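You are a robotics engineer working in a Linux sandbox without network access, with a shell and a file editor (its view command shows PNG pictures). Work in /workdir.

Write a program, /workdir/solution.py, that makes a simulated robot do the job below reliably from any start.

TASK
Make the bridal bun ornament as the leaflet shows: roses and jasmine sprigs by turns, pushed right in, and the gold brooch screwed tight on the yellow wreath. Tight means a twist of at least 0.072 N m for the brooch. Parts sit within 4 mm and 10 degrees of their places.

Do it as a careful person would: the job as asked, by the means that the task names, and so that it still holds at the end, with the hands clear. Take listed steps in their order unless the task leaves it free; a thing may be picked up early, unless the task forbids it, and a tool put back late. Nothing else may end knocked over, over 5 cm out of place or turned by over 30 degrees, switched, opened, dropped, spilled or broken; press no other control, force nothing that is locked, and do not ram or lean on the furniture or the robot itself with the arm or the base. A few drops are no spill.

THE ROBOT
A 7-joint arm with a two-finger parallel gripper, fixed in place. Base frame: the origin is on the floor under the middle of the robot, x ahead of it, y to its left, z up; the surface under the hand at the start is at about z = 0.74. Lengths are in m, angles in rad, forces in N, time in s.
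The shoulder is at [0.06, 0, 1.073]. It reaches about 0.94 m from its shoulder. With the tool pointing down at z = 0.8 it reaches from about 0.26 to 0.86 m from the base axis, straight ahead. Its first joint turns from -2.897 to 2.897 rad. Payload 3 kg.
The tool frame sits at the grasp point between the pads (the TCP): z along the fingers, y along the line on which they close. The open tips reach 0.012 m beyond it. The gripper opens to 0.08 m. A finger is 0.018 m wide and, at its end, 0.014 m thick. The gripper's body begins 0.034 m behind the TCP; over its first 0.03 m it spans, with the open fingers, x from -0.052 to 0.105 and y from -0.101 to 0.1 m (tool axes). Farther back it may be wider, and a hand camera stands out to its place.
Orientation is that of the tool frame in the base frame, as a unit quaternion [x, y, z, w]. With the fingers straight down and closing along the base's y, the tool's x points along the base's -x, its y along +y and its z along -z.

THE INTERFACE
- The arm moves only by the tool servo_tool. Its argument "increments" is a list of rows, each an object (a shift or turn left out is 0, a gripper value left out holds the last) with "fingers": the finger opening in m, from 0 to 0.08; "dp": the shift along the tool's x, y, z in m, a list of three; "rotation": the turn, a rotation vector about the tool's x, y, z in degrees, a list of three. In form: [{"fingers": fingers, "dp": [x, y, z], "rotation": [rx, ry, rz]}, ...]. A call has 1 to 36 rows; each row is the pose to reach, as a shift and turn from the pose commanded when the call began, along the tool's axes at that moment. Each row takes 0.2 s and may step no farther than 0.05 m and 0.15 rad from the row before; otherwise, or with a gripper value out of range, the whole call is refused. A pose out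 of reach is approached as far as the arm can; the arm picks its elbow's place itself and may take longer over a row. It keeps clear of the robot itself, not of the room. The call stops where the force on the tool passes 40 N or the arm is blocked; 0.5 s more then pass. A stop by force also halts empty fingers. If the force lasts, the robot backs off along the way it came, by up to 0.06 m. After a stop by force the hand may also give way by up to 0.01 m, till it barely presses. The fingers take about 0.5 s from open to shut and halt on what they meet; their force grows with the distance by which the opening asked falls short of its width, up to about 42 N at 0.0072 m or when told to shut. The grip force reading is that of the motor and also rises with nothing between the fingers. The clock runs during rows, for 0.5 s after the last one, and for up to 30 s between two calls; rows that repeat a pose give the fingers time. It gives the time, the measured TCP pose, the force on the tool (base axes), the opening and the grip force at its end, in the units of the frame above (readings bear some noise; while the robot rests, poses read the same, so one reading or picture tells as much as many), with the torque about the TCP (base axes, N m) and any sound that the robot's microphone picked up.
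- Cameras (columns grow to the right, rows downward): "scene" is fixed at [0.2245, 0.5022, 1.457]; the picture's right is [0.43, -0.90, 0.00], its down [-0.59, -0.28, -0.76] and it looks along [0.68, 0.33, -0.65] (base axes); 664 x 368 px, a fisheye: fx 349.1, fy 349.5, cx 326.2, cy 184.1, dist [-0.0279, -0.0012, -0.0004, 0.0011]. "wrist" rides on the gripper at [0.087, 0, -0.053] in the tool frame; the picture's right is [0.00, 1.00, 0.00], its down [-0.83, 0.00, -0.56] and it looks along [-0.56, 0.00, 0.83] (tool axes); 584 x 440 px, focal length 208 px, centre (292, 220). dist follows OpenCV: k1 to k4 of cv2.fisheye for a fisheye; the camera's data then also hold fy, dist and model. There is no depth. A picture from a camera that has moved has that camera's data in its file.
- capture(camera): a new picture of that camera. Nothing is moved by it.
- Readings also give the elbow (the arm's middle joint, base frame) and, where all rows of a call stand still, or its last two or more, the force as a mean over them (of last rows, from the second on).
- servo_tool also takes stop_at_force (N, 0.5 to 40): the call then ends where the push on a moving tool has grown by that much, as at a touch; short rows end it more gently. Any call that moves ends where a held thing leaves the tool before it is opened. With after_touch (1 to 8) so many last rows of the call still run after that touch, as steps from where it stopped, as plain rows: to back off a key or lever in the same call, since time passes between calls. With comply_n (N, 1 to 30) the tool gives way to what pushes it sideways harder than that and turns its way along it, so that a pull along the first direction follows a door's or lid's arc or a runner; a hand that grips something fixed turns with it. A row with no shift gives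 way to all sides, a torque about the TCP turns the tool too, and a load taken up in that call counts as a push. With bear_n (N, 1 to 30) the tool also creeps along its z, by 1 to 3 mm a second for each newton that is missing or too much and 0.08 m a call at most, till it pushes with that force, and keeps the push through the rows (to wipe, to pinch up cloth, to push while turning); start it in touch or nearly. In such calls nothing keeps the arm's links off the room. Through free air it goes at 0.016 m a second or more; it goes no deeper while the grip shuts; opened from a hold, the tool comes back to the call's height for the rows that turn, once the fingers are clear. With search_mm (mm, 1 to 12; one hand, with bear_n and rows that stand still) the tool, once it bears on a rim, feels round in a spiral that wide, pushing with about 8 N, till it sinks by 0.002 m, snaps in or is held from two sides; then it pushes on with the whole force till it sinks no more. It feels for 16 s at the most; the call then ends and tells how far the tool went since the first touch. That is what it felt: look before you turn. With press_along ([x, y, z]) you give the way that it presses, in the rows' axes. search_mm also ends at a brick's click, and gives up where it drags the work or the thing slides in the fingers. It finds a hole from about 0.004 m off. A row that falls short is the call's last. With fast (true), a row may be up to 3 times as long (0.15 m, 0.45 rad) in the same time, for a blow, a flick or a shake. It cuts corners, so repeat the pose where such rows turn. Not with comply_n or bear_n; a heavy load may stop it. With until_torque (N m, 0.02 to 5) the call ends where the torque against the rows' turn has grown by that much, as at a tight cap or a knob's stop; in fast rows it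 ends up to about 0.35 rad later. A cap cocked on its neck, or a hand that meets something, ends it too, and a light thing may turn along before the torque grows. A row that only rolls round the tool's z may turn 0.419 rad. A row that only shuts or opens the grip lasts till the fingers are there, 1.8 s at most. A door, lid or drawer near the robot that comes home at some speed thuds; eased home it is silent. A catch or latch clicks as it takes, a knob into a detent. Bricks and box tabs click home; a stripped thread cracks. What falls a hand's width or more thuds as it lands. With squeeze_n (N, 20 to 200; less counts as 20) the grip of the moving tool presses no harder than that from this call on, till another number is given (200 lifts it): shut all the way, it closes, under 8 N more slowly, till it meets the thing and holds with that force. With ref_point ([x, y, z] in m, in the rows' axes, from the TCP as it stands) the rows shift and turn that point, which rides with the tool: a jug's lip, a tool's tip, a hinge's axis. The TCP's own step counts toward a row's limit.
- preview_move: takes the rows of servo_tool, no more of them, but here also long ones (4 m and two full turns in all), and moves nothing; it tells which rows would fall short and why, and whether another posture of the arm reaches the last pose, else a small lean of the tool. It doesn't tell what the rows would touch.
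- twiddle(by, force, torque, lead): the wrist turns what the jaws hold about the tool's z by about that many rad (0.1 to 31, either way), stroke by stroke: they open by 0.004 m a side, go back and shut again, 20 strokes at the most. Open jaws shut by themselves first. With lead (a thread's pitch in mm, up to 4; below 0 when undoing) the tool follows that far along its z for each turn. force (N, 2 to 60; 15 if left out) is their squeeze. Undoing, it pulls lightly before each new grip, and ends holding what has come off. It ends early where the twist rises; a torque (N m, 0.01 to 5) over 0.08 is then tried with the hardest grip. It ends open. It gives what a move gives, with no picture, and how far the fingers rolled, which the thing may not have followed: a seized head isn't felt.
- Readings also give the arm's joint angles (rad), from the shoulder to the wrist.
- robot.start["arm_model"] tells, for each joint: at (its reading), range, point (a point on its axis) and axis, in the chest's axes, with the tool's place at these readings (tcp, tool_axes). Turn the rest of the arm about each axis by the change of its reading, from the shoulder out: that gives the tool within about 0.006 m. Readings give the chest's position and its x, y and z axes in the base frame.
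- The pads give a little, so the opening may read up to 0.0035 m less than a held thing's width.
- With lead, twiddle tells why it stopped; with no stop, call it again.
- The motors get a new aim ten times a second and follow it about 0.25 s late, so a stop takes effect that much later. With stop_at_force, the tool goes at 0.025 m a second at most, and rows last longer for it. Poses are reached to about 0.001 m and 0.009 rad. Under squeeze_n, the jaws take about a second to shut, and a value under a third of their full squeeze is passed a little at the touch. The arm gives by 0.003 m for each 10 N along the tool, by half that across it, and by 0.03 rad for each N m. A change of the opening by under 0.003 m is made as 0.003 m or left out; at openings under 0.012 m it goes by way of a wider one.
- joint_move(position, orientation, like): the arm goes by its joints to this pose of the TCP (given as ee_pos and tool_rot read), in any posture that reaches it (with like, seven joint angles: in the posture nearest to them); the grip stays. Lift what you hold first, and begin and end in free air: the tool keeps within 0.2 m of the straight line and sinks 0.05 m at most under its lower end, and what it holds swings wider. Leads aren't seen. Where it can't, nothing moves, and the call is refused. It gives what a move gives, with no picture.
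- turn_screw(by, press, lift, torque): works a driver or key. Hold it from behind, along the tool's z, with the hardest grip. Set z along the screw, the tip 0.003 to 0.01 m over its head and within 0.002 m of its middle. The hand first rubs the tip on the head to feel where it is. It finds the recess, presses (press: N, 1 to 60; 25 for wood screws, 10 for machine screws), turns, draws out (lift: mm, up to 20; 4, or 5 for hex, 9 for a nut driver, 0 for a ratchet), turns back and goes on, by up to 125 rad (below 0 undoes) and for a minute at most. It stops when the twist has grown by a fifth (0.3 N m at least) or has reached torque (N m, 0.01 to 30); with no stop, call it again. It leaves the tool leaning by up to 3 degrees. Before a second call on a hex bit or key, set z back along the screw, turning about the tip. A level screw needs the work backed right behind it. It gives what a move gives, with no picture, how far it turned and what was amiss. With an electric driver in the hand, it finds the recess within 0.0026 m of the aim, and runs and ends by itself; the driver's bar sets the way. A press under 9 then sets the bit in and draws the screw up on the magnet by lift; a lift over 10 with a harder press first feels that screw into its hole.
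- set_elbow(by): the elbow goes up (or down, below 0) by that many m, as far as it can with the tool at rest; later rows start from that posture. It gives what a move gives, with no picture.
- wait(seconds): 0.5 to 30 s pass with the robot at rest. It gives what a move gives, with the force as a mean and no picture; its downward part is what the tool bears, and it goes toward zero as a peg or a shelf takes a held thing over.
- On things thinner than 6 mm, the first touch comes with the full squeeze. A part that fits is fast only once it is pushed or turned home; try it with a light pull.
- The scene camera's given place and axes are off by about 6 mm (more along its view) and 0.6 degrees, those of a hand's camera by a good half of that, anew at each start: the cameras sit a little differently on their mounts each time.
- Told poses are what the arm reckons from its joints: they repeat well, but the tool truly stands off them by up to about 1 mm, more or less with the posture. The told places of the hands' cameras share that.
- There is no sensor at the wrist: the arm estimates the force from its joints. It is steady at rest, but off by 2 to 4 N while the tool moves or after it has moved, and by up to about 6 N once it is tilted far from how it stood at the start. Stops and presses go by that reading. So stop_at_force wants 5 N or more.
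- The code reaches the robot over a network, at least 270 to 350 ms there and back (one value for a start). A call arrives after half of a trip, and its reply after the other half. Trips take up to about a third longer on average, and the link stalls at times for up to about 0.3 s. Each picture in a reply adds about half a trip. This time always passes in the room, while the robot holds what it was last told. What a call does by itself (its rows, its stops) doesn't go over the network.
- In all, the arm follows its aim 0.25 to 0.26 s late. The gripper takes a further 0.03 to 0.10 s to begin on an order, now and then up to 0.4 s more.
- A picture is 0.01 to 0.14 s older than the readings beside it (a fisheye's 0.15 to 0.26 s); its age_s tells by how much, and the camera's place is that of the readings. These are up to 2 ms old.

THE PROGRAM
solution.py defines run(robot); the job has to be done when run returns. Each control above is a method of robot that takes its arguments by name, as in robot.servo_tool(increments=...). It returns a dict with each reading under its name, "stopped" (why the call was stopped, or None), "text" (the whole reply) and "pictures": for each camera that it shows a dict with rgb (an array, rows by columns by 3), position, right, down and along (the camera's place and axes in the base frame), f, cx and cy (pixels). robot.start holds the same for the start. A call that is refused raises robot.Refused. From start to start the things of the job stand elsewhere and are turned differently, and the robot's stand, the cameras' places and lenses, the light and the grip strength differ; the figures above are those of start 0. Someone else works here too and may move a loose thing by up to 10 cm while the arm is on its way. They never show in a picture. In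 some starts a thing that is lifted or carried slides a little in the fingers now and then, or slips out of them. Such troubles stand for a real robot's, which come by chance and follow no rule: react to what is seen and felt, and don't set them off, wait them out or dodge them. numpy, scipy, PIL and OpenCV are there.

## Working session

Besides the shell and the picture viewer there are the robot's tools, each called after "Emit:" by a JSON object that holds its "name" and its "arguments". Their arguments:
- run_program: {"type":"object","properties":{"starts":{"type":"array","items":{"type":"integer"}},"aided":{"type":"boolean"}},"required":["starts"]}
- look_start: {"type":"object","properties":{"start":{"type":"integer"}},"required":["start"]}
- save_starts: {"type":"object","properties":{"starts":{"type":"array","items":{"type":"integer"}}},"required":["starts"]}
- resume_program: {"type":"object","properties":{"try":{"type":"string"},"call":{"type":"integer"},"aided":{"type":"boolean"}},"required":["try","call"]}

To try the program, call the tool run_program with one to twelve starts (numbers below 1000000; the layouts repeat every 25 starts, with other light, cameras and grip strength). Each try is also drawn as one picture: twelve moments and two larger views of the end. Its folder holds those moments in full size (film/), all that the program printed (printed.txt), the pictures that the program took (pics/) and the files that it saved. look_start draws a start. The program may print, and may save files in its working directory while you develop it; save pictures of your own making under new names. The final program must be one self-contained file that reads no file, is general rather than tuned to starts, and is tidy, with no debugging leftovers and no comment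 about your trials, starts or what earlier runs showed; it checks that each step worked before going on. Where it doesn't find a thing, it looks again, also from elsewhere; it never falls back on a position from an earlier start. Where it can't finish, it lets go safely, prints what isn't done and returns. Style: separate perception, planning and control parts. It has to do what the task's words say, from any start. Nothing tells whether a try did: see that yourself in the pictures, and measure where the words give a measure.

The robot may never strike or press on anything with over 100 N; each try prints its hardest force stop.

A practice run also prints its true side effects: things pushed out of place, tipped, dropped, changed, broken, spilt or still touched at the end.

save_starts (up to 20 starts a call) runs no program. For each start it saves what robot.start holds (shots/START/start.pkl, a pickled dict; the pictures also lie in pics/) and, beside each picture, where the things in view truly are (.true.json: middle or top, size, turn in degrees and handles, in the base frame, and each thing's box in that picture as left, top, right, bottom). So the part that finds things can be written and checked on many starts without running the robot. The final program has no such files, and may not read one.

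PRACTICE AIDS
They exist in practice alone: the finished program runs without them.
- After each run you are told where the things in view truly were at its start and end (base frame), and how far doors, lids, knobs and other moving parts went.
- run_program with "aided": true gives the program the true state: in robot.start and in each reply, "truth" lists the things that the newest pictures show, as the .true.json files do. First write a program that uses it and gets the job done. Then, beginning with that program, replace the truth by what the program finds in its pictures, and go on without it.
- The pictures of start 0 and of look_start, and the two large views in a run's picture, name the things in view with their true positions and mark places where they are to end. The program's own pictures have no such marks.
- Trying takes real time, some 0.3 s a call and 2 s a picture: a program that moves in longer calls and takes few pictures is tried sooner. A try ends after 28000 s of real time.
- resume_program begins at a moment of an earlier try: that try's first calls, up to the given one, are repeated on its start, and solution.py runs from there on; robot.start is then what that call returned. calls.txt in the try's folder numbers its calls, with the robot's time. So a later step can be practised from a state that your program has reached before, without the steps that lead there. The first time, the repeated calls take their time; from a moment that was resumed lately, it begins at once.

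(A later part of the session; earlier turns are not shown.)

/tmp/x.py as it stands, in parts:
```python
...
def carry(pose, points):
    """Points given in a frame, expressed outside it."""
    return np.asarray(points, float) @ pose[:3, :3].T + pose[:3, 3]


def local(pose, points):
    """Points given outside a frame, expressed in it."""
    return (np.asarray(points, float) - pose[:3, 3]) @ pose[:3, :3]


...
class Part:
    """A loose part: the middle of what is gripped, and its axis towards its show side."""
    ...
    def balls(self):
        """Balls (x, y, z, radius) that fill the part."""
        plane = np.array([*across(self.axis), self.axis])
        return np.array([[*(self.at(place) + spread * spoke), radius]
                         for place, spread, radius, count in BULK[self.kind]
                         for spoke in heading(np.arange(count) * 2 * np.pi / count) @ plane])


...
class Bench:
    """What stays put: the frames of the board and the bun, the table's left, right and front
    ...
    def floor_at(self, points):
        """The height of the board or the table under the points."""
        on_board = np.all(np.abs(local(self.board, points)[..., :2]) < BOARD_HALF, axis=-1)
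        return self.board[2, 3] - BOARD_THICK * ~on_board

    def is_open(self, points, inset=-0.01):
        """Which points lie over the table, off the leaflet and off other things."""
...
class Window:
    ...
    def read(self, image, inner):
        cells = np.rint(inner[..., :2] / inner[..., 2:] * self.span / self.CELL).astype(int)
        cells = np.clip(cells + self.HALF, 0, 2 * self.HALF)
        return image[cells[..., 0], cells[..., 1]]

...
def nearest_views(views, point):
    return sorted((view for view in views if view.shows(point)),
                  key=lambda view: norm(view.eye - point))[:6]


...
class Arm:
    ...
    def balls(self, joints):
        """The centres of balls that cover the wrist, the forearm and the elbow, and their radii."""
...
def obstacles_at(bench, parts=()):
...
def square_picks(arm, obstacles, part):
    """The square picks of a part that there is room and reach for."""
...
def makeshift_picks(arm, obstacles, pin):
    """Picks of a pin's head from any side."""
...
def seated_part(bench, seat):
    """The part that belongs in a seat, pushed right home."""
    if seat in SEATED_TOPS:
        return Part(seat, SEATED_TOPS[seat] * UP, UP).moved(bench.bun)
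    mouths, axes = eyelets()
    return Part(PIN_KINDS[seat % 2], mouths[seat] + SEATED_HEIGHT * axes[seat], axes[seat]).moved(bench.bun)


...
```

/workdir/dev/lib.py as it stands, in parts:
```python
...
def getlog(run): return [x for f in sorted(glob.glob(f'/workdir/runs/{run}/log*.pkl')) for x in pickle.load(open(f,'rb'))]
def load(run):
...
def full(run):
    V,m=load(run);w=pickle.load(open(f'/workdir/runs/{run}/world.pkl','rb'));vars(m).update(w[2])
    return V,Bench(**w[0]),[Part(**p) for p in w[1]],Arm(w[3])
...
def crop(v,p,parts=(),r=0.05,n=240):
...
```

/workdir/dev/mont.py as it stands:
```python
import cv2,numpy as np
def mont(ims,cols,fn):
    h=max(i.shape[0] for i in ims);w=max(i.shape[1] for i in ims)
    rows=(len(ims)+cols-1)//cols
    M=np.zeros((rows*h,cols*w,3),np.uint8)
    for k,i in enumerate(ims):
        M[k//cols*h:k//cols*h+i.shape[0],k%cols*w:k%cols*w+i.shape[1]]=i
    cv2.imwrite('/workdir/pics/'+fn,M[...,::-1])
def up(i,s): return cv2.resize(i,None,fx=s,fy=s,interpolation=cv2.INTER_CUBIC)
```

Emit:
{"name": "run_program", "arguments": {"starts": [57,67,68,69,70,71,72,73,74,83,84,86], "aided": true}}

```text
start 57: the program ran to its end; ended at 1466 s after 567 calls; force stops 0; side effects: none; picture: runs/051_start57/film.png
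truly, at the start (base frame, m): rose pin middle [0.291, 0.429, 0.762], turned -45.0 degrees; jasmine sprig middle [0.503, 0.414, 0.78], turned -5.0 degrees; rose pin middle [0.321, 0.4, 0.764], turned 9.0 degrees; jasmine sprig middle [0.367, 0.744, 0.766], turned 76.0 degrees; rose pin middle [0.412, 0.307, 0.749], turned -109.0 degrees; jasmine sprig middle [0.32, 0.737, 0.765], turned 23.0 degrees; rose pin middle [0.699, 0.23, 0.766], turned -164.0 degrees; jasmine sprig middle [0.445, 0.34, 0.765], turned 78.0 degrees; rose pin middle [0.08, 0.735, 0.749], turned -145.0 degrees; jasmine sprig middle [0.443, 0.274, 0.752], turned 31.0 degrees; crown wreath middle [0.213, 0.704, 0.768], turned -45.0 degrees; brooch middle [0.598, 0.318, 0.771], turned 135.0 degrees; bun pad middle [0.414, 0.516, 0.793], turned -45.0 degrees; bun board middle [0.407, 0.509, 0.759], turned -45.0 degrees
truly, at the end (base frame, m): rose pin middle [0.367, 0.526, 0.81], turned 82.0 degrees; jasmine sprig middle [0.458, 0.507, 0.81], turned -18.0 degrees; rose pin middle [0.407, 0.563, 0.81], turned 3.0 degrees; jasmine sprig middle [0.436, 0.557, 0.811], turned 129.0 degrees; rose pin middle [0.444, 0.482, 0.81], turned -152.0 degrees; jasmine sprig middle [0.382, 0.551, 0.81], turned -59.0 degrees; rose pin middle [0.39, 0.476, 0.81], turned -177.0 degrees; jasmine sprig middle [0.371, 0.498, 0.811], turned 1.0 degrees; rose pin middle [0.455, 0.536, 0.81], turned -116.0 degrees; jasmine sprig middle [0.417, 0.471, 0.811], turned 21.0 degrees; crown wreath middle [0.412, 0.517, 0.821], turned -95.0 degrees; brooch middle [0.413, 0.517, 0.836], turned -174.0 degrees; bun pad middle [0.413, 0.517, 0.793], turned -47.0 degrees; bun board middle [0.407, 0.509, 0.759], turned -45.0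 degrees; bun ornament leaflet middle [0.615, 0.716, 0.873], turned -39.0 degrees
Trying again: the rose is not in the fingers.
The ornament is finished.

start 67: the program ran to its end; ended at 1452 s after 603 calls; force stops 0; side effects: none; picture: runs/051_start67/film.png
truly, at the start (base frame, m): rose pin middle [0.562, 0.488, 0.765], turned -132.0 degrees; jasmine sprig middle [0.345, 0.494, 0.765], turned -82.0 degrees; rose pin middle [0.17, 0.635, 0.778], turned 15.0 degrees; jasmine sprig middle [0.259, 0.764, 0.78], turned 75.0 degrees; rose pin middle [0.113, 0.724, 0.776], turned 1.0 degrees; jasmine sprig middle [0.202, 0.816, 0.765], turned -93.0 degrees; rose pin middle [0.441, 0.406, 0.765], turned 99.0 degrees; jasmine sprig middle [0.293, 0.466, 0.765], turned -178.0 degrees; rose pin middle [-0.033, 0.828, 0.766], turned 32.0 degrees; jasmine sprig middle [0.373, 0.437, 0.765], turned -112.0 degrees; crown wreath middle [0.107, 0.81, 0.768], turned -45.0 degrees; brooch middle [0.492, 0.424, 0.771], turned 135.0 degrees; bun pad middle [0.308, 0.622, 0.793], turned -45.0 degrees; bun board middle [0.301, 0.615, 0.759], turned -45.0 degrees
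truly, at the end (base frame, m): rose pin middle [0.287, 0.578, 0.81], turned -27.0 degrees; jasmine sprig middle [0.315, 0.574, 0.81], turned -62.0 degrees; rose pin middle [0.341, 0.586, 0.81], turned -97.0 degrees; jasmine sprig middle [0.276, 0.653, 0.811], turned 51.0 degrees; rose pin middle [0.301, 0.665, 0.81], turned 134.0 degrees; jasmine sprig middle [0.354, 0.612, 0.81], turned -139.0 degrees; rose pin middle [0.35, 0.64, 0.81], turned 84.0 degrees; jasmine sprig middle [0.267, 0.599, 0.81], turned 32.0 degrees; rose pin middle [0.262, 0.627, 0.81], turned -96.0 degrees; jasmine sprig middle [0.33, 0.66, 0.81], turned 96.0 degrees; crown wreath middle [0.308, 0.62, 0.821], turned 154.0 degrees; brooch middle [0.308, 0.62, 0.836], turned -166.0 degrees; bun pad middle [0.308, 0.62, 0.793], turned -45.0 degrees; bun board middle [0.301, 0.615, 0.759], turned -45.0 degrees; bun ornament leaflet middle [0.485, 0.794, 0.873], turned -38.0 degrees
Trying again: the jasmine does not go in.
The ornament is finished.

start 68: the program ran to its end; ended at 1011 s after 480 calls; force stops 0; side effects: none; picture: runs/051_start68/film.png
truly, at the start (base frame, m): rose pin middle [0.338, 0.384, 0.766], turned 141.0 degrees; jasmine sprig middle [0.467, 0.449, 0.78], turned -5.0 degrees; rose pin middle [0.239, 0.812, 0.765], turned -79.0 degrees; jasmine sprig middle [0.404, 0.668, 0.757], turned 78.0 degrees; rose pin middle [0.324, 0.441, 0.765], turned 58.0 degrees; jasmine sprig middle [0.347, 0.706, 0.765], turned -155.0 degrees; rose pin middle [0.276, 0.46, 0.756], turned -113.0 degrees; jasmine sprig middle [0.39, 0.42, 0.765], turned 124.0 degrees; rose pin middle [0.131, 0.809, 0.766], turned -165.0 degrees; jasmine sprig middle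 [0.499, 0.33, 0.765], turned 87.0 degrees; crown wreath middle [0.177, 0.739, 0.768], turned -45.0 degrees; brooch middle [0.563, 0.354, 0.771], turned 135.0 degrees; bun pad middle [0.379, 0.552, 0.793], turned -45.0 degrees; bun board middle [0.372, 0.544, 0.759], turned -45.0 degrees
truly, at the end (base frame, m): rose pin middle [0.412, 0.519, 0.81], turned -71.0 degrees; jasmine sprig middle [0.424, 0.545, 0.811], turned 50.0 degrees; rose pin middle [0.333, 0.559, 0.81], turned -61.0 degrees; jasmine sprig middle [0.347, 0.584, 0.81], turned 58.0 degrees; rose pin middle [0.358, 0.51, 0.81], turned -97.0 degrees; jasmine sprig middle [0.338, 0.531, 0.811], turned 33.0 degrees; rose pin middle [0.372, 0.597, 0.81], turned -2.0 degrees; jasmine sprig middle [0.4, 0.592, 0.81], turned 58.0 degrees; rose pin middle [0.42, 0.573, 0.81], turned -126.0 degrees; jasmine sprig middle [0.386, 0.507, 0.811], turned -75.0 degrees; crown wreath middle [0.283, 0.599, 0.758], turned 12.0 degrees; brooch middle [0.563, 0.354, 0.771], turned 135.0 degrees; bun pad middle [0.379, 0.552, 0.793], turned -45.0 degrees; bun board middle [0.372, 0.544, 0.759], turned -45.0 degrees; bun ornament leaflet middle [0.578, 0.752, 0.873], turned -43.0 degrees
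Trying again: the rose is not in the fingers.
Trying again: the wreath is not in the fingers.
Not done: 1 x wreath not fitted, 1 x brooch not fitted.

start 69: the program ran to its end; ended at 1274 s after 517 calls; force stops 0; side effects: none; picture: runs/051_start69/film.png
truly, at the start (base frame, m): rose pin middle [0.544, 0.527, 0.765], turned -5.0 degrees; jasmine sprig middle [0.432, 0.484, 0.78], turned -5.0 degrees; rose pin middle [0.178, 0.706, 0.765], turned 67.0 degrees; jasmine sprig middle [0.265, 0.732, 0.765], turned -168.0 degrees; rose pin middle [0.109, 0.548, 0.753], turned 70.0 degrees; jasmine sprig middle [0.246, 0.786, 0.765], turned -140.0 degrees; rose pin middle [0.238, 0.646, 0.765], turned 31.0 degrees; jasmine sprig middle [0.268, 0.399, 0.766], turned 38.0 degrees; rose pin middle [0.247, 0.495, 0.764], turned -161.0 degrees; jasmine sprig middle [0.387, 0.288, 0.749], turned 8.0 degrees; crown wreath middle [0.142, 0.774, 0.768], turned -45.0 degrees; brooch middle [0.528, 0.389, 0.771], turned 135.0 degrees; bun pad middle [0.344, 0.587, 0.793], turned -45.0 degrees
truly, at the end (base frame, m): rose pin middle [0.3, 0.596, 0.81], turned -82.0 degrees; jasmine sprig middle [0.316, 0.62, 0.81], turned 73.0 degrees; rose pin middle [0.388, 0.599, 0.81], turned 72.0 degrees; jasmine sprig middle [0.301, 0.568, 0.811], turned 27.0 degrees; rose pin middle [0.318, 0.545, 0.81], turned -35.0 degrees; jasmine sprig middle [0.37, 0.622, 0.81], turned -117.0 degrees; rose pin middle [0.373, 0.547, 0.81], turned -73.0 degrees; jasmine sprig middle [0.389, 0.57, 0.81], turned -93.0 degrees; rose pin middle [0.342, 0.63, 0.81], turned -70.0 degrees; jasmine sprig middle [0.345, 0.537, 0.81], turned 135.0 degrees; crown wreath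 middle [0.344, 0.584, 0.821], turned -146.0 degrees; brooch middle [0.344, 0.583, 0.836], turned -69.0 degrees; bun pad middle [0.344, 0.583, 0.793], turned -52.0 degrees; bun board middle [0.337, 0.58, 0.759], turned -45.0 degrees; bun ornament leaflet middle [0.54, 0.759, 0.873], turned -42.0 degrees
The ornament is finished.

start 70: the program ran to its end; ended at 1515 s after 600 calls; force stops 0; side effects: none; picture: runs/051_start70/film.png
truly, at the start (base frame, m): rose pin middle [0.719, 0.508, 0.753], turned -133.0 degrees; jasmine sprig middle [0.542, 0.466, 0.765], turned -135.0 degrees; rose pin middle [0.543, 0.681, 0.763], turned -3.0 degrees; jasmine sprig middle [0.385, 0.677, 0.765], turned 46.0 degrees; rose pin middle [0.561, 0.505, 0.765], turned -50.0 degrees; jasmine sprig middle [0.346, 0.779, 0.765], turned 12.0 degrees; rose pin middle [0.376, 0.471, 0.765], turned -138.0 degrees; jasmine sprig middle [0.452, 0.337, 0.766], turned -90.0 degrees; rose pin middle [0.233, 0.597, 0.765], turned 177.0 degrees; jasmine sprig middle [0.516, 0.33, 0.765], turned 150.0 degrees; crown wreath middle [0.248, 0.739, 0.768], turned -45.0 degrees; brooch middle [0.634, 0.354, 0.771], turned 135.0 degrees
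truly, at the end (base frame, m): rose pin middle [0.44, 0.598, 0.81], turned -22.0 degrees; jasmine sprig middle [0.469, 0.593, 0.81], turned 103.0 degrees; rose pin middle [0.481, 0.519, 0.81], turned 13.0 degrees; jasmine sprig middle [0.494, 0.545, 0.811], turned -180.0 degrees; rose pin middle [0.489, 0.573, 0.81], turned -178.0 degrees; jasmine sprig middle [0.415, 0.584, 0.81], turned -72.0 degrees; rose pin middle [0.428, 0.51, 0.81], turned -58.0 degrees; jasmine sprig middle [0.407, 0.531, 0.811], turned -115.0 degrees; rose pin middle [0.402, 0.558, 0.81], turned -67.0 degrees; jasmine sprig middle [0.455, 0.506, 0.81], turned -52.0 degrees; crown wreath middle [0.447, 0.552, 0.821], turned -131.0 degrees; brooch middle [0.448, 0.552, 0.836], turned -83.0 degrees; bun pad middle [0.448, 0.552, 0.793], turned -44.0 degrees; bun board middle [0.443, 0.545, 0.759], turned -45.0 degrees; bun ornament leaflet middle [0.624, 0.766, 0.873], turned -45.0 degrees
Trying again: the hand met something on its way down.
Trying again: there is no free way.
The ornament is finished.

start 71: the program ran to its end; ended at 1527 s after 633 calls; force stops 0; side effects: none; picture: runs/051_start71/film.png
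truly, at the start (base frame, m): rose pin middle [0.661, 0.348, 0.765], turned -71.0 degrees; jasmine sprig middle [0.503, 0.371, 0.765], turned 139.0 degrees; rose pin middle [0.294, 0.476, 0.765], turned 130.0 degrees; jasmine sprig middle [0.39, 0.753, 0.764], turned -29.0 degrees; rose pin middle [0.293, 0.417, 0.764], turned -55.0 degrees; jasmine sprig middle [0.364, 0.773, 0.752], turned -132.0 degrees; rose pin middle [0.557, 0.501, 0.765], turned 115.0 degrees; jasmine sprig middle [0.379, 0.329, 0.766], turned 132.0 degrees; rose pin middle [0.115, 0.611, 0.764], turned 173.0 degrees; jasmine sprig middle [0.558, 0.345, 0.765], turned -9.0 degrees; crown wreath middle [0.213, 0.704, 0.768], turned -45.0 degrees; brooch middle [0.598, 0.318, 0.771], turned 135.0 degrees
truly, at the end (base frame, m): rose pin middle [0.389, 0.476, 0.81], turned -37.0 degrees; jasmine sprig middle [0.437, 0.554, 0.811], turned 44.0 degrees; rose pin middle [0.456, 0.533, 0.81], turned 80.0 degrees; jasmine sprig middle [0.457, 0.504, 0.81], turned -145.0 degrees; rose pin middle [0.443, 0.48, 0.81], turned 46.0 degrees; jasmine sprig middle [0.416, 0.469, 0.81], turned 47.0 degrees; rose pin middle [0.368, 0.526, 0.81], turned -40.0 degrees; jasmine sprig middle [0.383, 0.55, 0.811], turned -42.0 degrees; rose pin middle [0.409, 0.561, 0.81], turned 57.0 degrees; jasmine sprig middle [0.37, 0.497, 0.81], turned -3.0 degrees; crown wreath middle [0.412, 0.515, 0.821], turned -98.0 degrees; brooch middle [0.413, 0.515, 0.836], turned -127.0 degrees; bun pad middle [0.413, 0.515, 0.793], turned -49.0 degrees; bun board middle [0.407, 0.509, 0.759], turned -45.0 degrees; bun ornament leaflet middle [0.622, 0.696, 0.873], turned -43.0 degrees
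Trying again: the jasmine is not where it was.
Trying again: the jasmine has slid in the fingers.
The ornament is finished.

start 72: the program ran to its end; ended at 1469 s after 591 calls; force stops 0; side effects: none; picture: runs/051_start72/film.png
truly, at the start (base frame, m): rose pin middle [0.504, 0.44, 0.765], turned -16.0 degrees; jasmine sprig middle [0.563, 0.479, 0.78], turned 52.0 degrees; rose pin middle [0.417, 0.744, 0.765], turned -59.0 degrees; jasmine sprig middle [0.453, 0.698, 0.765], turned 34.0 degrees; rose pin middle [0.322, 0.576, 0.757], turned -35.0 degrees; jasmine sprig middle [0.378, 0.78, 0.765], turned 29.0 degrees; rose pin middle [0.733, 0.405, 0.765], turned 33.0 degrees; jasmine sprig middle [0.44, 0.404, 0.766], turned 71.0 degrees; rose pin middle [0.26, 0.68, 0.765], turned 132.0 degrees; jasmine sprig middle [0.591, 0.41, 0.78], turned -45.0 degrees; crown wreath middle [0.284, 0.774, 0.768], turned -45.0 degrees; brooch middle [0.669, 0.389, 0.771], turned 135.0 degrees
truly, at the end (base frame, m): rose pin middle [0.531, 0.602, 0.81], turned 103.0 degrees; jasmine sprig middle [0.46, 0.626, 0.81], turned 24.0 degrees; rose pin middle [0.513, 0.55, 0.81], turned 74.0 degrees; jasmine sprig middle [0.53, 0.573, 0.81], turned -150.0 degrees; rose pin middle [0.443, 0.603, 0.81], turned 119.0 degrees; jasmine sprig middle [0.515, 0.625, 0.812], turned 80.0 degrees; rose pin middle [0.459, 0.551, 0.81], turned -110.0 degrees; jasmine sprig middle [0.443, 0.575, 0.81], turned -96.0 degrees; rose pin middle [0.487, 0.635, 0.81], turned -141.0 degrees; jasmine sprig middle [0.486, 0.542, 0.811], turned -76.0 degrees; crown wreath middle [0.487, 0.588, 0.821], turned -141.0 degrees; brooch middle [0.487, 0.588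, 0.836], turned -82.0 degrees; bun pad middle [0.487, 0.588, 0.793], turned -55.0 degrees; bun board middle [0.478, 0.58, 0.759], turned -45.0 degrees; bun ornament leaflet middle [0.68, 0.754, 0.873], turned -50.0 degrees
Trying again: the rose is not in the fingers.
Trying again: the jasmine is not in the fingers.
The ornament is finished.

start 73: the program ran to its end; ended at 1303 s after 543 calls; force stops 0; side effects: none; picture: runs/051_start73/film.png
truly, at the start (base frame, m): rose pin middle [0.302, 0.494, 0.765], turned -43.0 degrees; jasmine sprig middle [0.432, 0.484, 0.78], turned -5.0 degrees; rose pin middle [0.221, 0.573, 0.765], turned -143.0 degrees; jasmine sprig middle [0.296, 0.765, 0.765], turned -176.0 degrees; rose pin middle [0.254, 0.512, 0.765], turned 149.0 degrees; jasmine sprig middle [0.236, 0.779, 0.765], turned -134.0 degrees; rose pin middle [0.615, 0.453, 0.765], turned -51.0 degrees; jasmine sprig middle [0.34, 0.351, 0.764], turned -89.0 degrees; rose pin middle [0.334, 0.722, 0.761], turned -153.0 degrees; jasmine sprig middle [0.425, 0.376, 0.765], turned 151.0 degrees; crown wreath middle [0.142, 0.774, 0.768], turned -45.0 degrees; brooch middle [0.528, 0.389, 0.771], turned 135.0 degrees
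truly, at the end (base frame, m): rose pin middle [0.388, 0.6, 0.81], turned 106.0 degrees; jasmine sprig middle [0.317, 0.623, 0.81], turned -32.0 degrees; rose pin middle [0.3, 0.599, 0.81], turned -68.0 degrees; jasmine sprig middle [0.388, 0.571, 0.811], turned 3.0 degrees; rose pin middle [0.372, 0.548, 0.81], turned -39.0 degrees; jasmine sprig middle [0.3, 0.571, 0.811], turned 24.0 degrees; rose pin middle [0.317, 0.548, 0.81], turned -36.0 degrees; jasmine sprig middle [0.371, 0.623, 0.811], turned 49.0 degrees; rose pin middle [0.343, 0.632, 0.81], turned 153.0 degrees; jasmine sprig middle [0.344, 0.54, 0.811], turned -104.0 degrees; crown wreath middle [0.344, 0.585, 0.821], turned -145.0 degrees; brooch middle [0.344, 0.585, 0.836], turned -101.0 degrees; bun pad middle [0.344, 0.585, 0.793], turned -53.0 degrees; bun board middle [0.337, 0.58, 0.759], turned -45.0 degrees; bun ornament leaflet middle [0.532, 0.753, 0.873], turned -45.0 degrees
Trying again: the rose is not in the fingers.
The ornament is finished.

start 74: the program ran to its end; ended at 1410 s after 586 calls; force stops 0; side effects: none; picture: runs/051_start74/film.png
truly, at the start (base frame, m): rose pin middle [0.558, 0.288, 0.765], turned -41.0 degrees; jasmine sprig middle [0.523, 0.483, 0.765], turned -125.0 degrees; jasmine sprig middle [0.469, 0.686, 0.765], turned 13.0 degrees; rose pin middle [0.5, 0.345, 0.765], turned 42.0 degrees; rose pin middle [0.346, 0.439, 0.766], turned -20.0 degrees; jasmine sprig middle [0.501, 0.296, 0.764], turned -47.0 degrees; rose pin middle [0.188, 0.737, 0.757], turned 142.0 degrees; jasmine sprig middle [0.59, 0.377, 0.765], turned 35.0 degrees; crown wreath middle [0.248, 0.739, 0.768], turned -45.0 degrees; brooch middle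 [0.634, 0.354, 0.771], turned 135.0 degrees; bun pad middle [0.45, 0.552, 0.793], turned -45.0 degrees; bun board middle [0.443, 0.544, 0.759], turned -45.0 degrees
truly, at the end (base frame, m): rose pin middle [0.491, 0.567, 0.81], turned 64.0 degrees; jasmine sprig middle [0.494, 0.539, 0.811], turned -173.0 degrees; rose pin middle [0.426, 0.508, 0.81], turned 150.0 degrees; jasmine sprig middle [0.472, 0.588, 0.811], turned 49.0 degrees; rose pin middle [0.444, 0.595, 0.81], turned 122.0 degrees; jasmine sprig middle [0.453, 0.503, 0.811], turned -98.0 degrees; rose pin middle [0.404, 0.558, 0.81], turned -116.0 degrees; jasmine sprig middle [0.418, 0.582, 0.811], turned 47.0 degrees; rose pin middle [0.48, 0.514, 0.81], turned 171.0 degrees; jasmine sprig middle [0.407, 0.53, 0.811], turned -26.0 degrees; crown wreath middle [0.449, 0.548, 0.821], turned -38.0 degrees; brooch middle [0.449, 0.548, 0.836], turned -94.0 degrees; bun pad middle [0.449, 0.548, 0.793], turned -48.0 degrees; bun board middle [0.443, 0.545, 0.759], turned -45.0 degrees; bun ornament leaflet middle [0.637, 0.761, 0.873], turned -41.0 degrees
Trying again: the jasmine is not where it was.
The ornament is finished.

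start 83: the program ran to its end; ended at 1525 s after 600 calls; force stops 0; side effects: none; picture: runs/051_start83/film.png
truly, at the start (base frame, m): rose pin middle [0.551, 0.302, 0.765], turned 70.0 degrees; jasmine sprig middle [0.487, 0.443, 0.765], turned 22.0 degrees; rose pin middle [0.476, 0.737, 0.753], turned 172.0 degrees; jasmine sprig middle [0.411, 0.814, 0.749], turned 111.0 degrees; rose pin middle [0.167, 0.573, 0.764], turned 112.0 degrees; jasmine sprig middle [0.285, 0.793, 0.765], turned -12.0 degrees; rose pin middle [0.279, 0.684, 0.765], turned -156.0 degrees; jasmine sprig middle [0.448, 0.345, 0.764], turned -57.0 degrees; rose pin middle [0.343, 0.674, 0.765], turned -170.0 degrees; jasmine sprig middle [0.496, 0.349, 0.761], turned -97.0 degrees; crown wreath middle [0.213, 0.774, 0.768], turned -45.0 degrees; brooch middle [0.598, 0.389, 0.771], turned 135.0 degrees; bun pad middle [0.414, 0.587, 0.793], turned -45.0 degrees; bun board middle [0.407, 0.58, 0.759], turned -45.0 degrees
truly, at the end (base frame, m): rose pin middle [0.454, 0.606, 0.81], turned 124.0 degrees; jasmine sprig middle [0.459, 0.578, 0.81], turned 155.0 degrees; rose pin middle [0.393, 0.543, 0.81], turned 44.0 degrees; jasmine sprig middle [0.372, 0.563, 0.81], turned -125.0 degrees; rose pin middle [0.367, 0.591, 0.81], turned -109.0 degrees; jasmine sprig middle [0.434, 0.626, 0.811], turned 64.0 degrees; rose pin middle [0.447, 0.552, 0.81], turned 84.0 degrees; jasmine sprig middle [0.38, 0.617, 0.81], turned 6.0 degrees; rose pin middle [0.405, 0.63, 0.81], turned -173.0 degrees; jasmine sprig middle [0.421, 0.539, 0.81], turned -61.0 degrees; crown wreath middle [0.413, 0.584, 0.821], turned -133.0 degrees; brooch middle [0.413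, 0.585, 0.836], turned -151.0 degrees; bun pad middle [0.413, 0.585, 0.793], turned -44.0 degrees; bun board middle [0.407, 0.58, 0.759], turned -45.0 degrees; bun ornament leaflet middle [0.595, 0.785, 0.873], turned -51.0 degrees
Trying again: the jasmine does not go in.
Trying again: the jasmine is not where it was.
The ornament is finished.

start 84: the program ran to its end; ended at 1335 s after 545 calls; force stops 0; side effects: none; picture: runs/051_start84/film.png
truly, at the start (base frame, m): rose pin middle [0.553, 0.16, 0.765], turned -123.0 degrees; jasmine sprig middle [0.495, 0.386, 0.765], turned -138.0 degrees; rose pin middle [0.161, 0.692, 0.764], turned -11.0 degrees; jasmine sprig middle [0.411, 0.679, 0.749], turned -97.0 degrees; rose pin middle [0.17, 0.469, 0.766], turned -129.0 degrees; jasmine sprig middle [0.294, 0.608, 0.78], turned 155.0 degrees; rose pin middle [0.449, 0.301, 0.78], turned -158.0 degrees; jasmine sprig middle [0.376, 0.265, 0.749], turned -149.0 degrees; rose pin middle [0.374, 0.621, 0.765], turned 161.0 degrees; jasmine sprig middle [0.521, 0.228, 0.765], turned 164.0 degrees; crown wreath middle [0.213, 0.633, 0.768], turned -45.0 degrees; brooch middle [0.598, 0.247, 0.771], turned 135.0 degrees; bun pad middle [0.414, 0.445, 0.793], turned -45.0 degrees; bun board middle [0.407, 0.438, 0.759], turned -45.0 degrees
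truly, at the end (base frame, m): rose pin middle [0.388, 0.403, 0.81], turned -38.0 degrees; jasmine sprig middle [0.384, 0.478, 0.811], turned -33.0 degrees; rose pin middle [0.456, 0.459, 0.81], turned -72.0 degrees; jasmine sprig middle [0.457, 0.43, 0.811], turned -146.0 degrees; rose pin middle [0.442, 0.406, 0.81], turned -65.0 degrees; jasmine sprig middle [0.438, 0.481, 0.81], turned -143.0 degrees; rose pin middle [0.368, 0.454, 0.81], turned 179.0 degrees; jasmine sprig middle [0.415, 0.396, 0.811], turned 5.0 degrees; rose pin middle [0.41, 0.489, 0.81], turned -28.0 degrees; jasmine sprig middle [0.37, 0.426, 0.81], turned -37.0 degrees; crown wreath middle [0.413, 0.442, 0.821], turned -69.0 degrees; brooch middle [0.413, 0.442, 0.836], turned -153.0 degrees; bun pad middle [0.413, 0.442, 0.793], turned -51.0 degrees; bun board middle [0.407, 0.439, 0.759], turned -45.0 degrees; bun ornament leaflet middle [0.588, 0.66, 0.873], turned -48.0 degrees
Trying again: the jasmine is not where it was.
The ornament is finished.

start 86: the program ran to its end; ended at 1303 s after 520 calls; force stops 0; side effects: none; picture: runs/051_start86/film.png
truly, at the start (base frame, m): rose pin middle [0.588, 0.392, 0.765], turned 141.0 degrees; jasmine sprig middle [0.467, 0.449, 0.78], turned -5.0 degrees; rose pin middle [0.151, 0.626, 0.765], turned 115.0 degrees; jasmine sprig middle [0.282, 0.662, 0.765], turned -94.0 degrees; rose pin middle [0.23, 0.798, 0.765], turned -7.0 degrees; jasmine sprig middle [0.318, 0.749, 0.778], turned -68.0 degrees; rose pin middle [0.434, 0.658, 0.754], turned 87.0 degrees; jasmine sprig middle [0.414, 0.396, 0.78], turned -125.0 degrees; rose pin middle [0.25, 0.46, 0.749], turned 175.0 degrees; jasmine sprig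 middle [0.413, 0.344, 0.757], turned -27.0 degrees; crown wreath middle [0.177, 0.739, 0.768], turned -45.0 degrees; brooch middle [0.563, 0.354, 0.771], turned 135.0 degrees
truly, at the end (base frame, m): rose pin middle [0.372, 0.599, 0.81], turned -132.0 degrees; jasmine sprig middle [0.425, 0.545, 0.81], turned 9.0 degrees; rose pin middle [0.421, 0.574, 0.81], turned 175.0 degrees; jasmine sprig middle [0.387, 0.508, 0.811], turned -63.0 degrees; rose pin middle [0.413, 0.52, 0.81], turned -147.0 degrees; jasmine sprig middle [0.339, 0.532, 0.811], turned 66.0 degrees; rose pin middle [0.359, 0.511, 0.81], turned -137.0 degrees; jasmine sprig middle [0.347, 0.586, 0.81], turned -127.0 degrees; rose pin middle [0.334, 0.56, 0.81], turned -55.0 degrees; jasmine sprig middle [0.401, 0.594, 0.81], turned -155.0 degrees; crown wreath middle [0.38, 0.553, 0.821], turned -44.0 degrees; brooch middle [0.38, 0.553, 0.836], turned -59.0 degrees; bun pad middle [0.38, 0.553, 0.793], turned -45.0 degrees; bun board middle [0.372, 0.545, 0.759], turned -45.0 degrees; bun ornament leaflet middle [0.533, 0.744, 0.873], turned -45.0 degrees
The ornament is finished.
```

```bash
cd /workdir; sed -n '/TAKE wreath/,$p' runs/051_start68/dbg.txt | grep -v 'view\|tour\|feels' | cut -c1-120; cat > dev/t2.py <<'E'
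exec(open('/workdir/dev/lib.py').read())
V,B,P,arm=full('051_start68');L=getlog('051_start68')
c=np.array([0.283,0.599,0.764]);print(local(B.board,c),[(p.kind,local(B.board,p.centre),p.axis) for p in P])
mont([crop(v,c,P,r=0.1,n=300) for v in nearest_views(V[-9:],c)[:2]],3,'m1.png')
E
python dev/t2.py
```

```text
954s v128 TAKE wreath [-275,0,21] tilt 0 a-30d4 c0.9 lean 30 TRUE err [0.5,0.1,-0.3] dtilt 0 (0)
 glimpse 128 hover ok  d[-0.1,0.0,-0.1] a-30d43>a-30d43 TRUE err [0.3,-0.2,0.5] dtilt 0 (0)
  958.8 take w70.0/0.0 F[0,1,1] err [0.6,-0.3,1.2] 0.4    
  960.0 shut_on w47.5/2.7 F[0,1,2]     
  962.0 take w46.6/1.7 F[2,1,0] err [-0.5,0.3,0.1] 0.1    
  964.3 sight_bun w45.0/0.2 F[1,3,-1] err [6.8,3.3,-3.2] 1.3 stopped in row 8: the held thing left the tool; the command
968s v130 SETBACK the wreath is not in the fingers
 bun 6 ('[0.1,-0.2,0.0]', 0.1) E[-0.0,-0.4]0.0 blooms E[-0.6,0.2]0.0
992s v136 SURVEY missing 0
  1002.0 inspect w80.0/0.1 F[1,1,0] err [0.7,0.3,0.2] 0.4    
  1004.4 inspect w80.0/0.0 F[1,2,-1] err [0.3,-0.0,0.5] 0.4    
  1010.3 overlook w80.0/0.0 F[1,1,-1] err [-0.8,0.3,0.1] 0.3    
1010s v139 END real 1558 cpu 120 taken 10 tight False
[-0.1014 -0.0243  0.0117] [('brooch', array([0.2701, 0.    , 0.0267]), array([0., 0., 1.])), ('wreath', array([-0.1018, -0.0243,  0.0113]), array([0., 0., 1.]))]
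```

View /workdir/pics/m1.png

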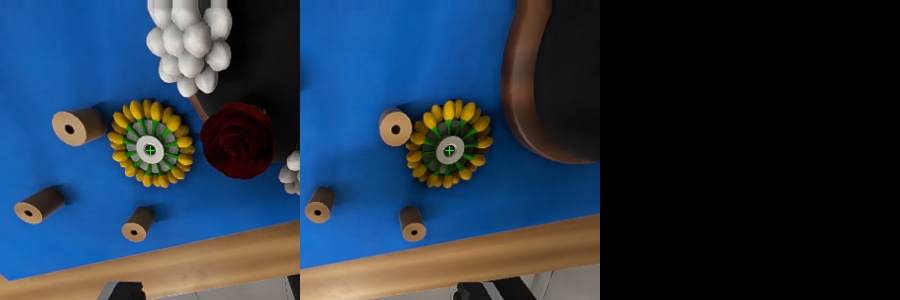

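```bash
cd /workdir && cat > dev/m1.py <<'E'
exec(open('/workdir/dev/lib.py').read())
w=pickle.load(open(f'/workdir/runs/{sys.argv[2]}/world.pkl','rb'));B=Bench(**w[0]);arm=Arm(w[3])
kind=sys.argv[1];O=obstacles_at(B,[seated_part(B,s) for s in range(10)]);bare=obstacles_at(B)
h={'wreath':0.0115,'brooch':0.0165}[kind];t0=time.time();hard=[]
for y in np.arange(0.17,-0.15,-0.03):
    row=''
    for x in np.arange(-0.25,0.17,0.02):
        c=carry(B.board,[x,y,0]);c[2]=B.floor_at(c)+h;p=Part(kind,c,UP)
        if (bare.gap(p.balls[:,:3])-p.balls[:,3]).min()<-0.0035 or not B.is_open(c): row+=' ';continue
        if square_picks(arm,O,p): row+='.'
        elif len(sys.argv)>3 and makeshift_picks(arm,O,p): row+='m'
        else: row+='X';hard.append((x,y))
    print('%5.2f'%y,row)
print(time.time()-t0);pickle.dump(hard,open(f'/tmp/hard_{kind}.pkl','wb'))
E
python dev/m1.py wreath 051_start68 > /tmp/a & python dev/m1.py brooch 051_start68 > /tmp/b; wait; paste /tmp/a /tmp/b
```

```text
 0.17              X.......	 0.17 ..X.........XX.......
 0.14                      	 0.14 ...........XXX.......
 0.11 ...........X.........	 0.11 .....................
 0.08 .....   ..      ..   	 0.08 .....  ....    ....  
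 0.05 .      ..        ..  	 0.05 ..  .....        ....
 0.02  .  .                	 0.02 ..  .. ..        .. .
-0.01  .  .                	-0.01 .....  ..        ..  
-0.04 .    ....        ....	-0.04 ..  ......      .....
-0.07 ..  .   ...    ...   	-0.07 .....  .....  .....  
-0.10 .....  ............  	-0.10 .....................
-0.13                      	-0.13 .....................
6.752652883529663	27.238640069961548
```

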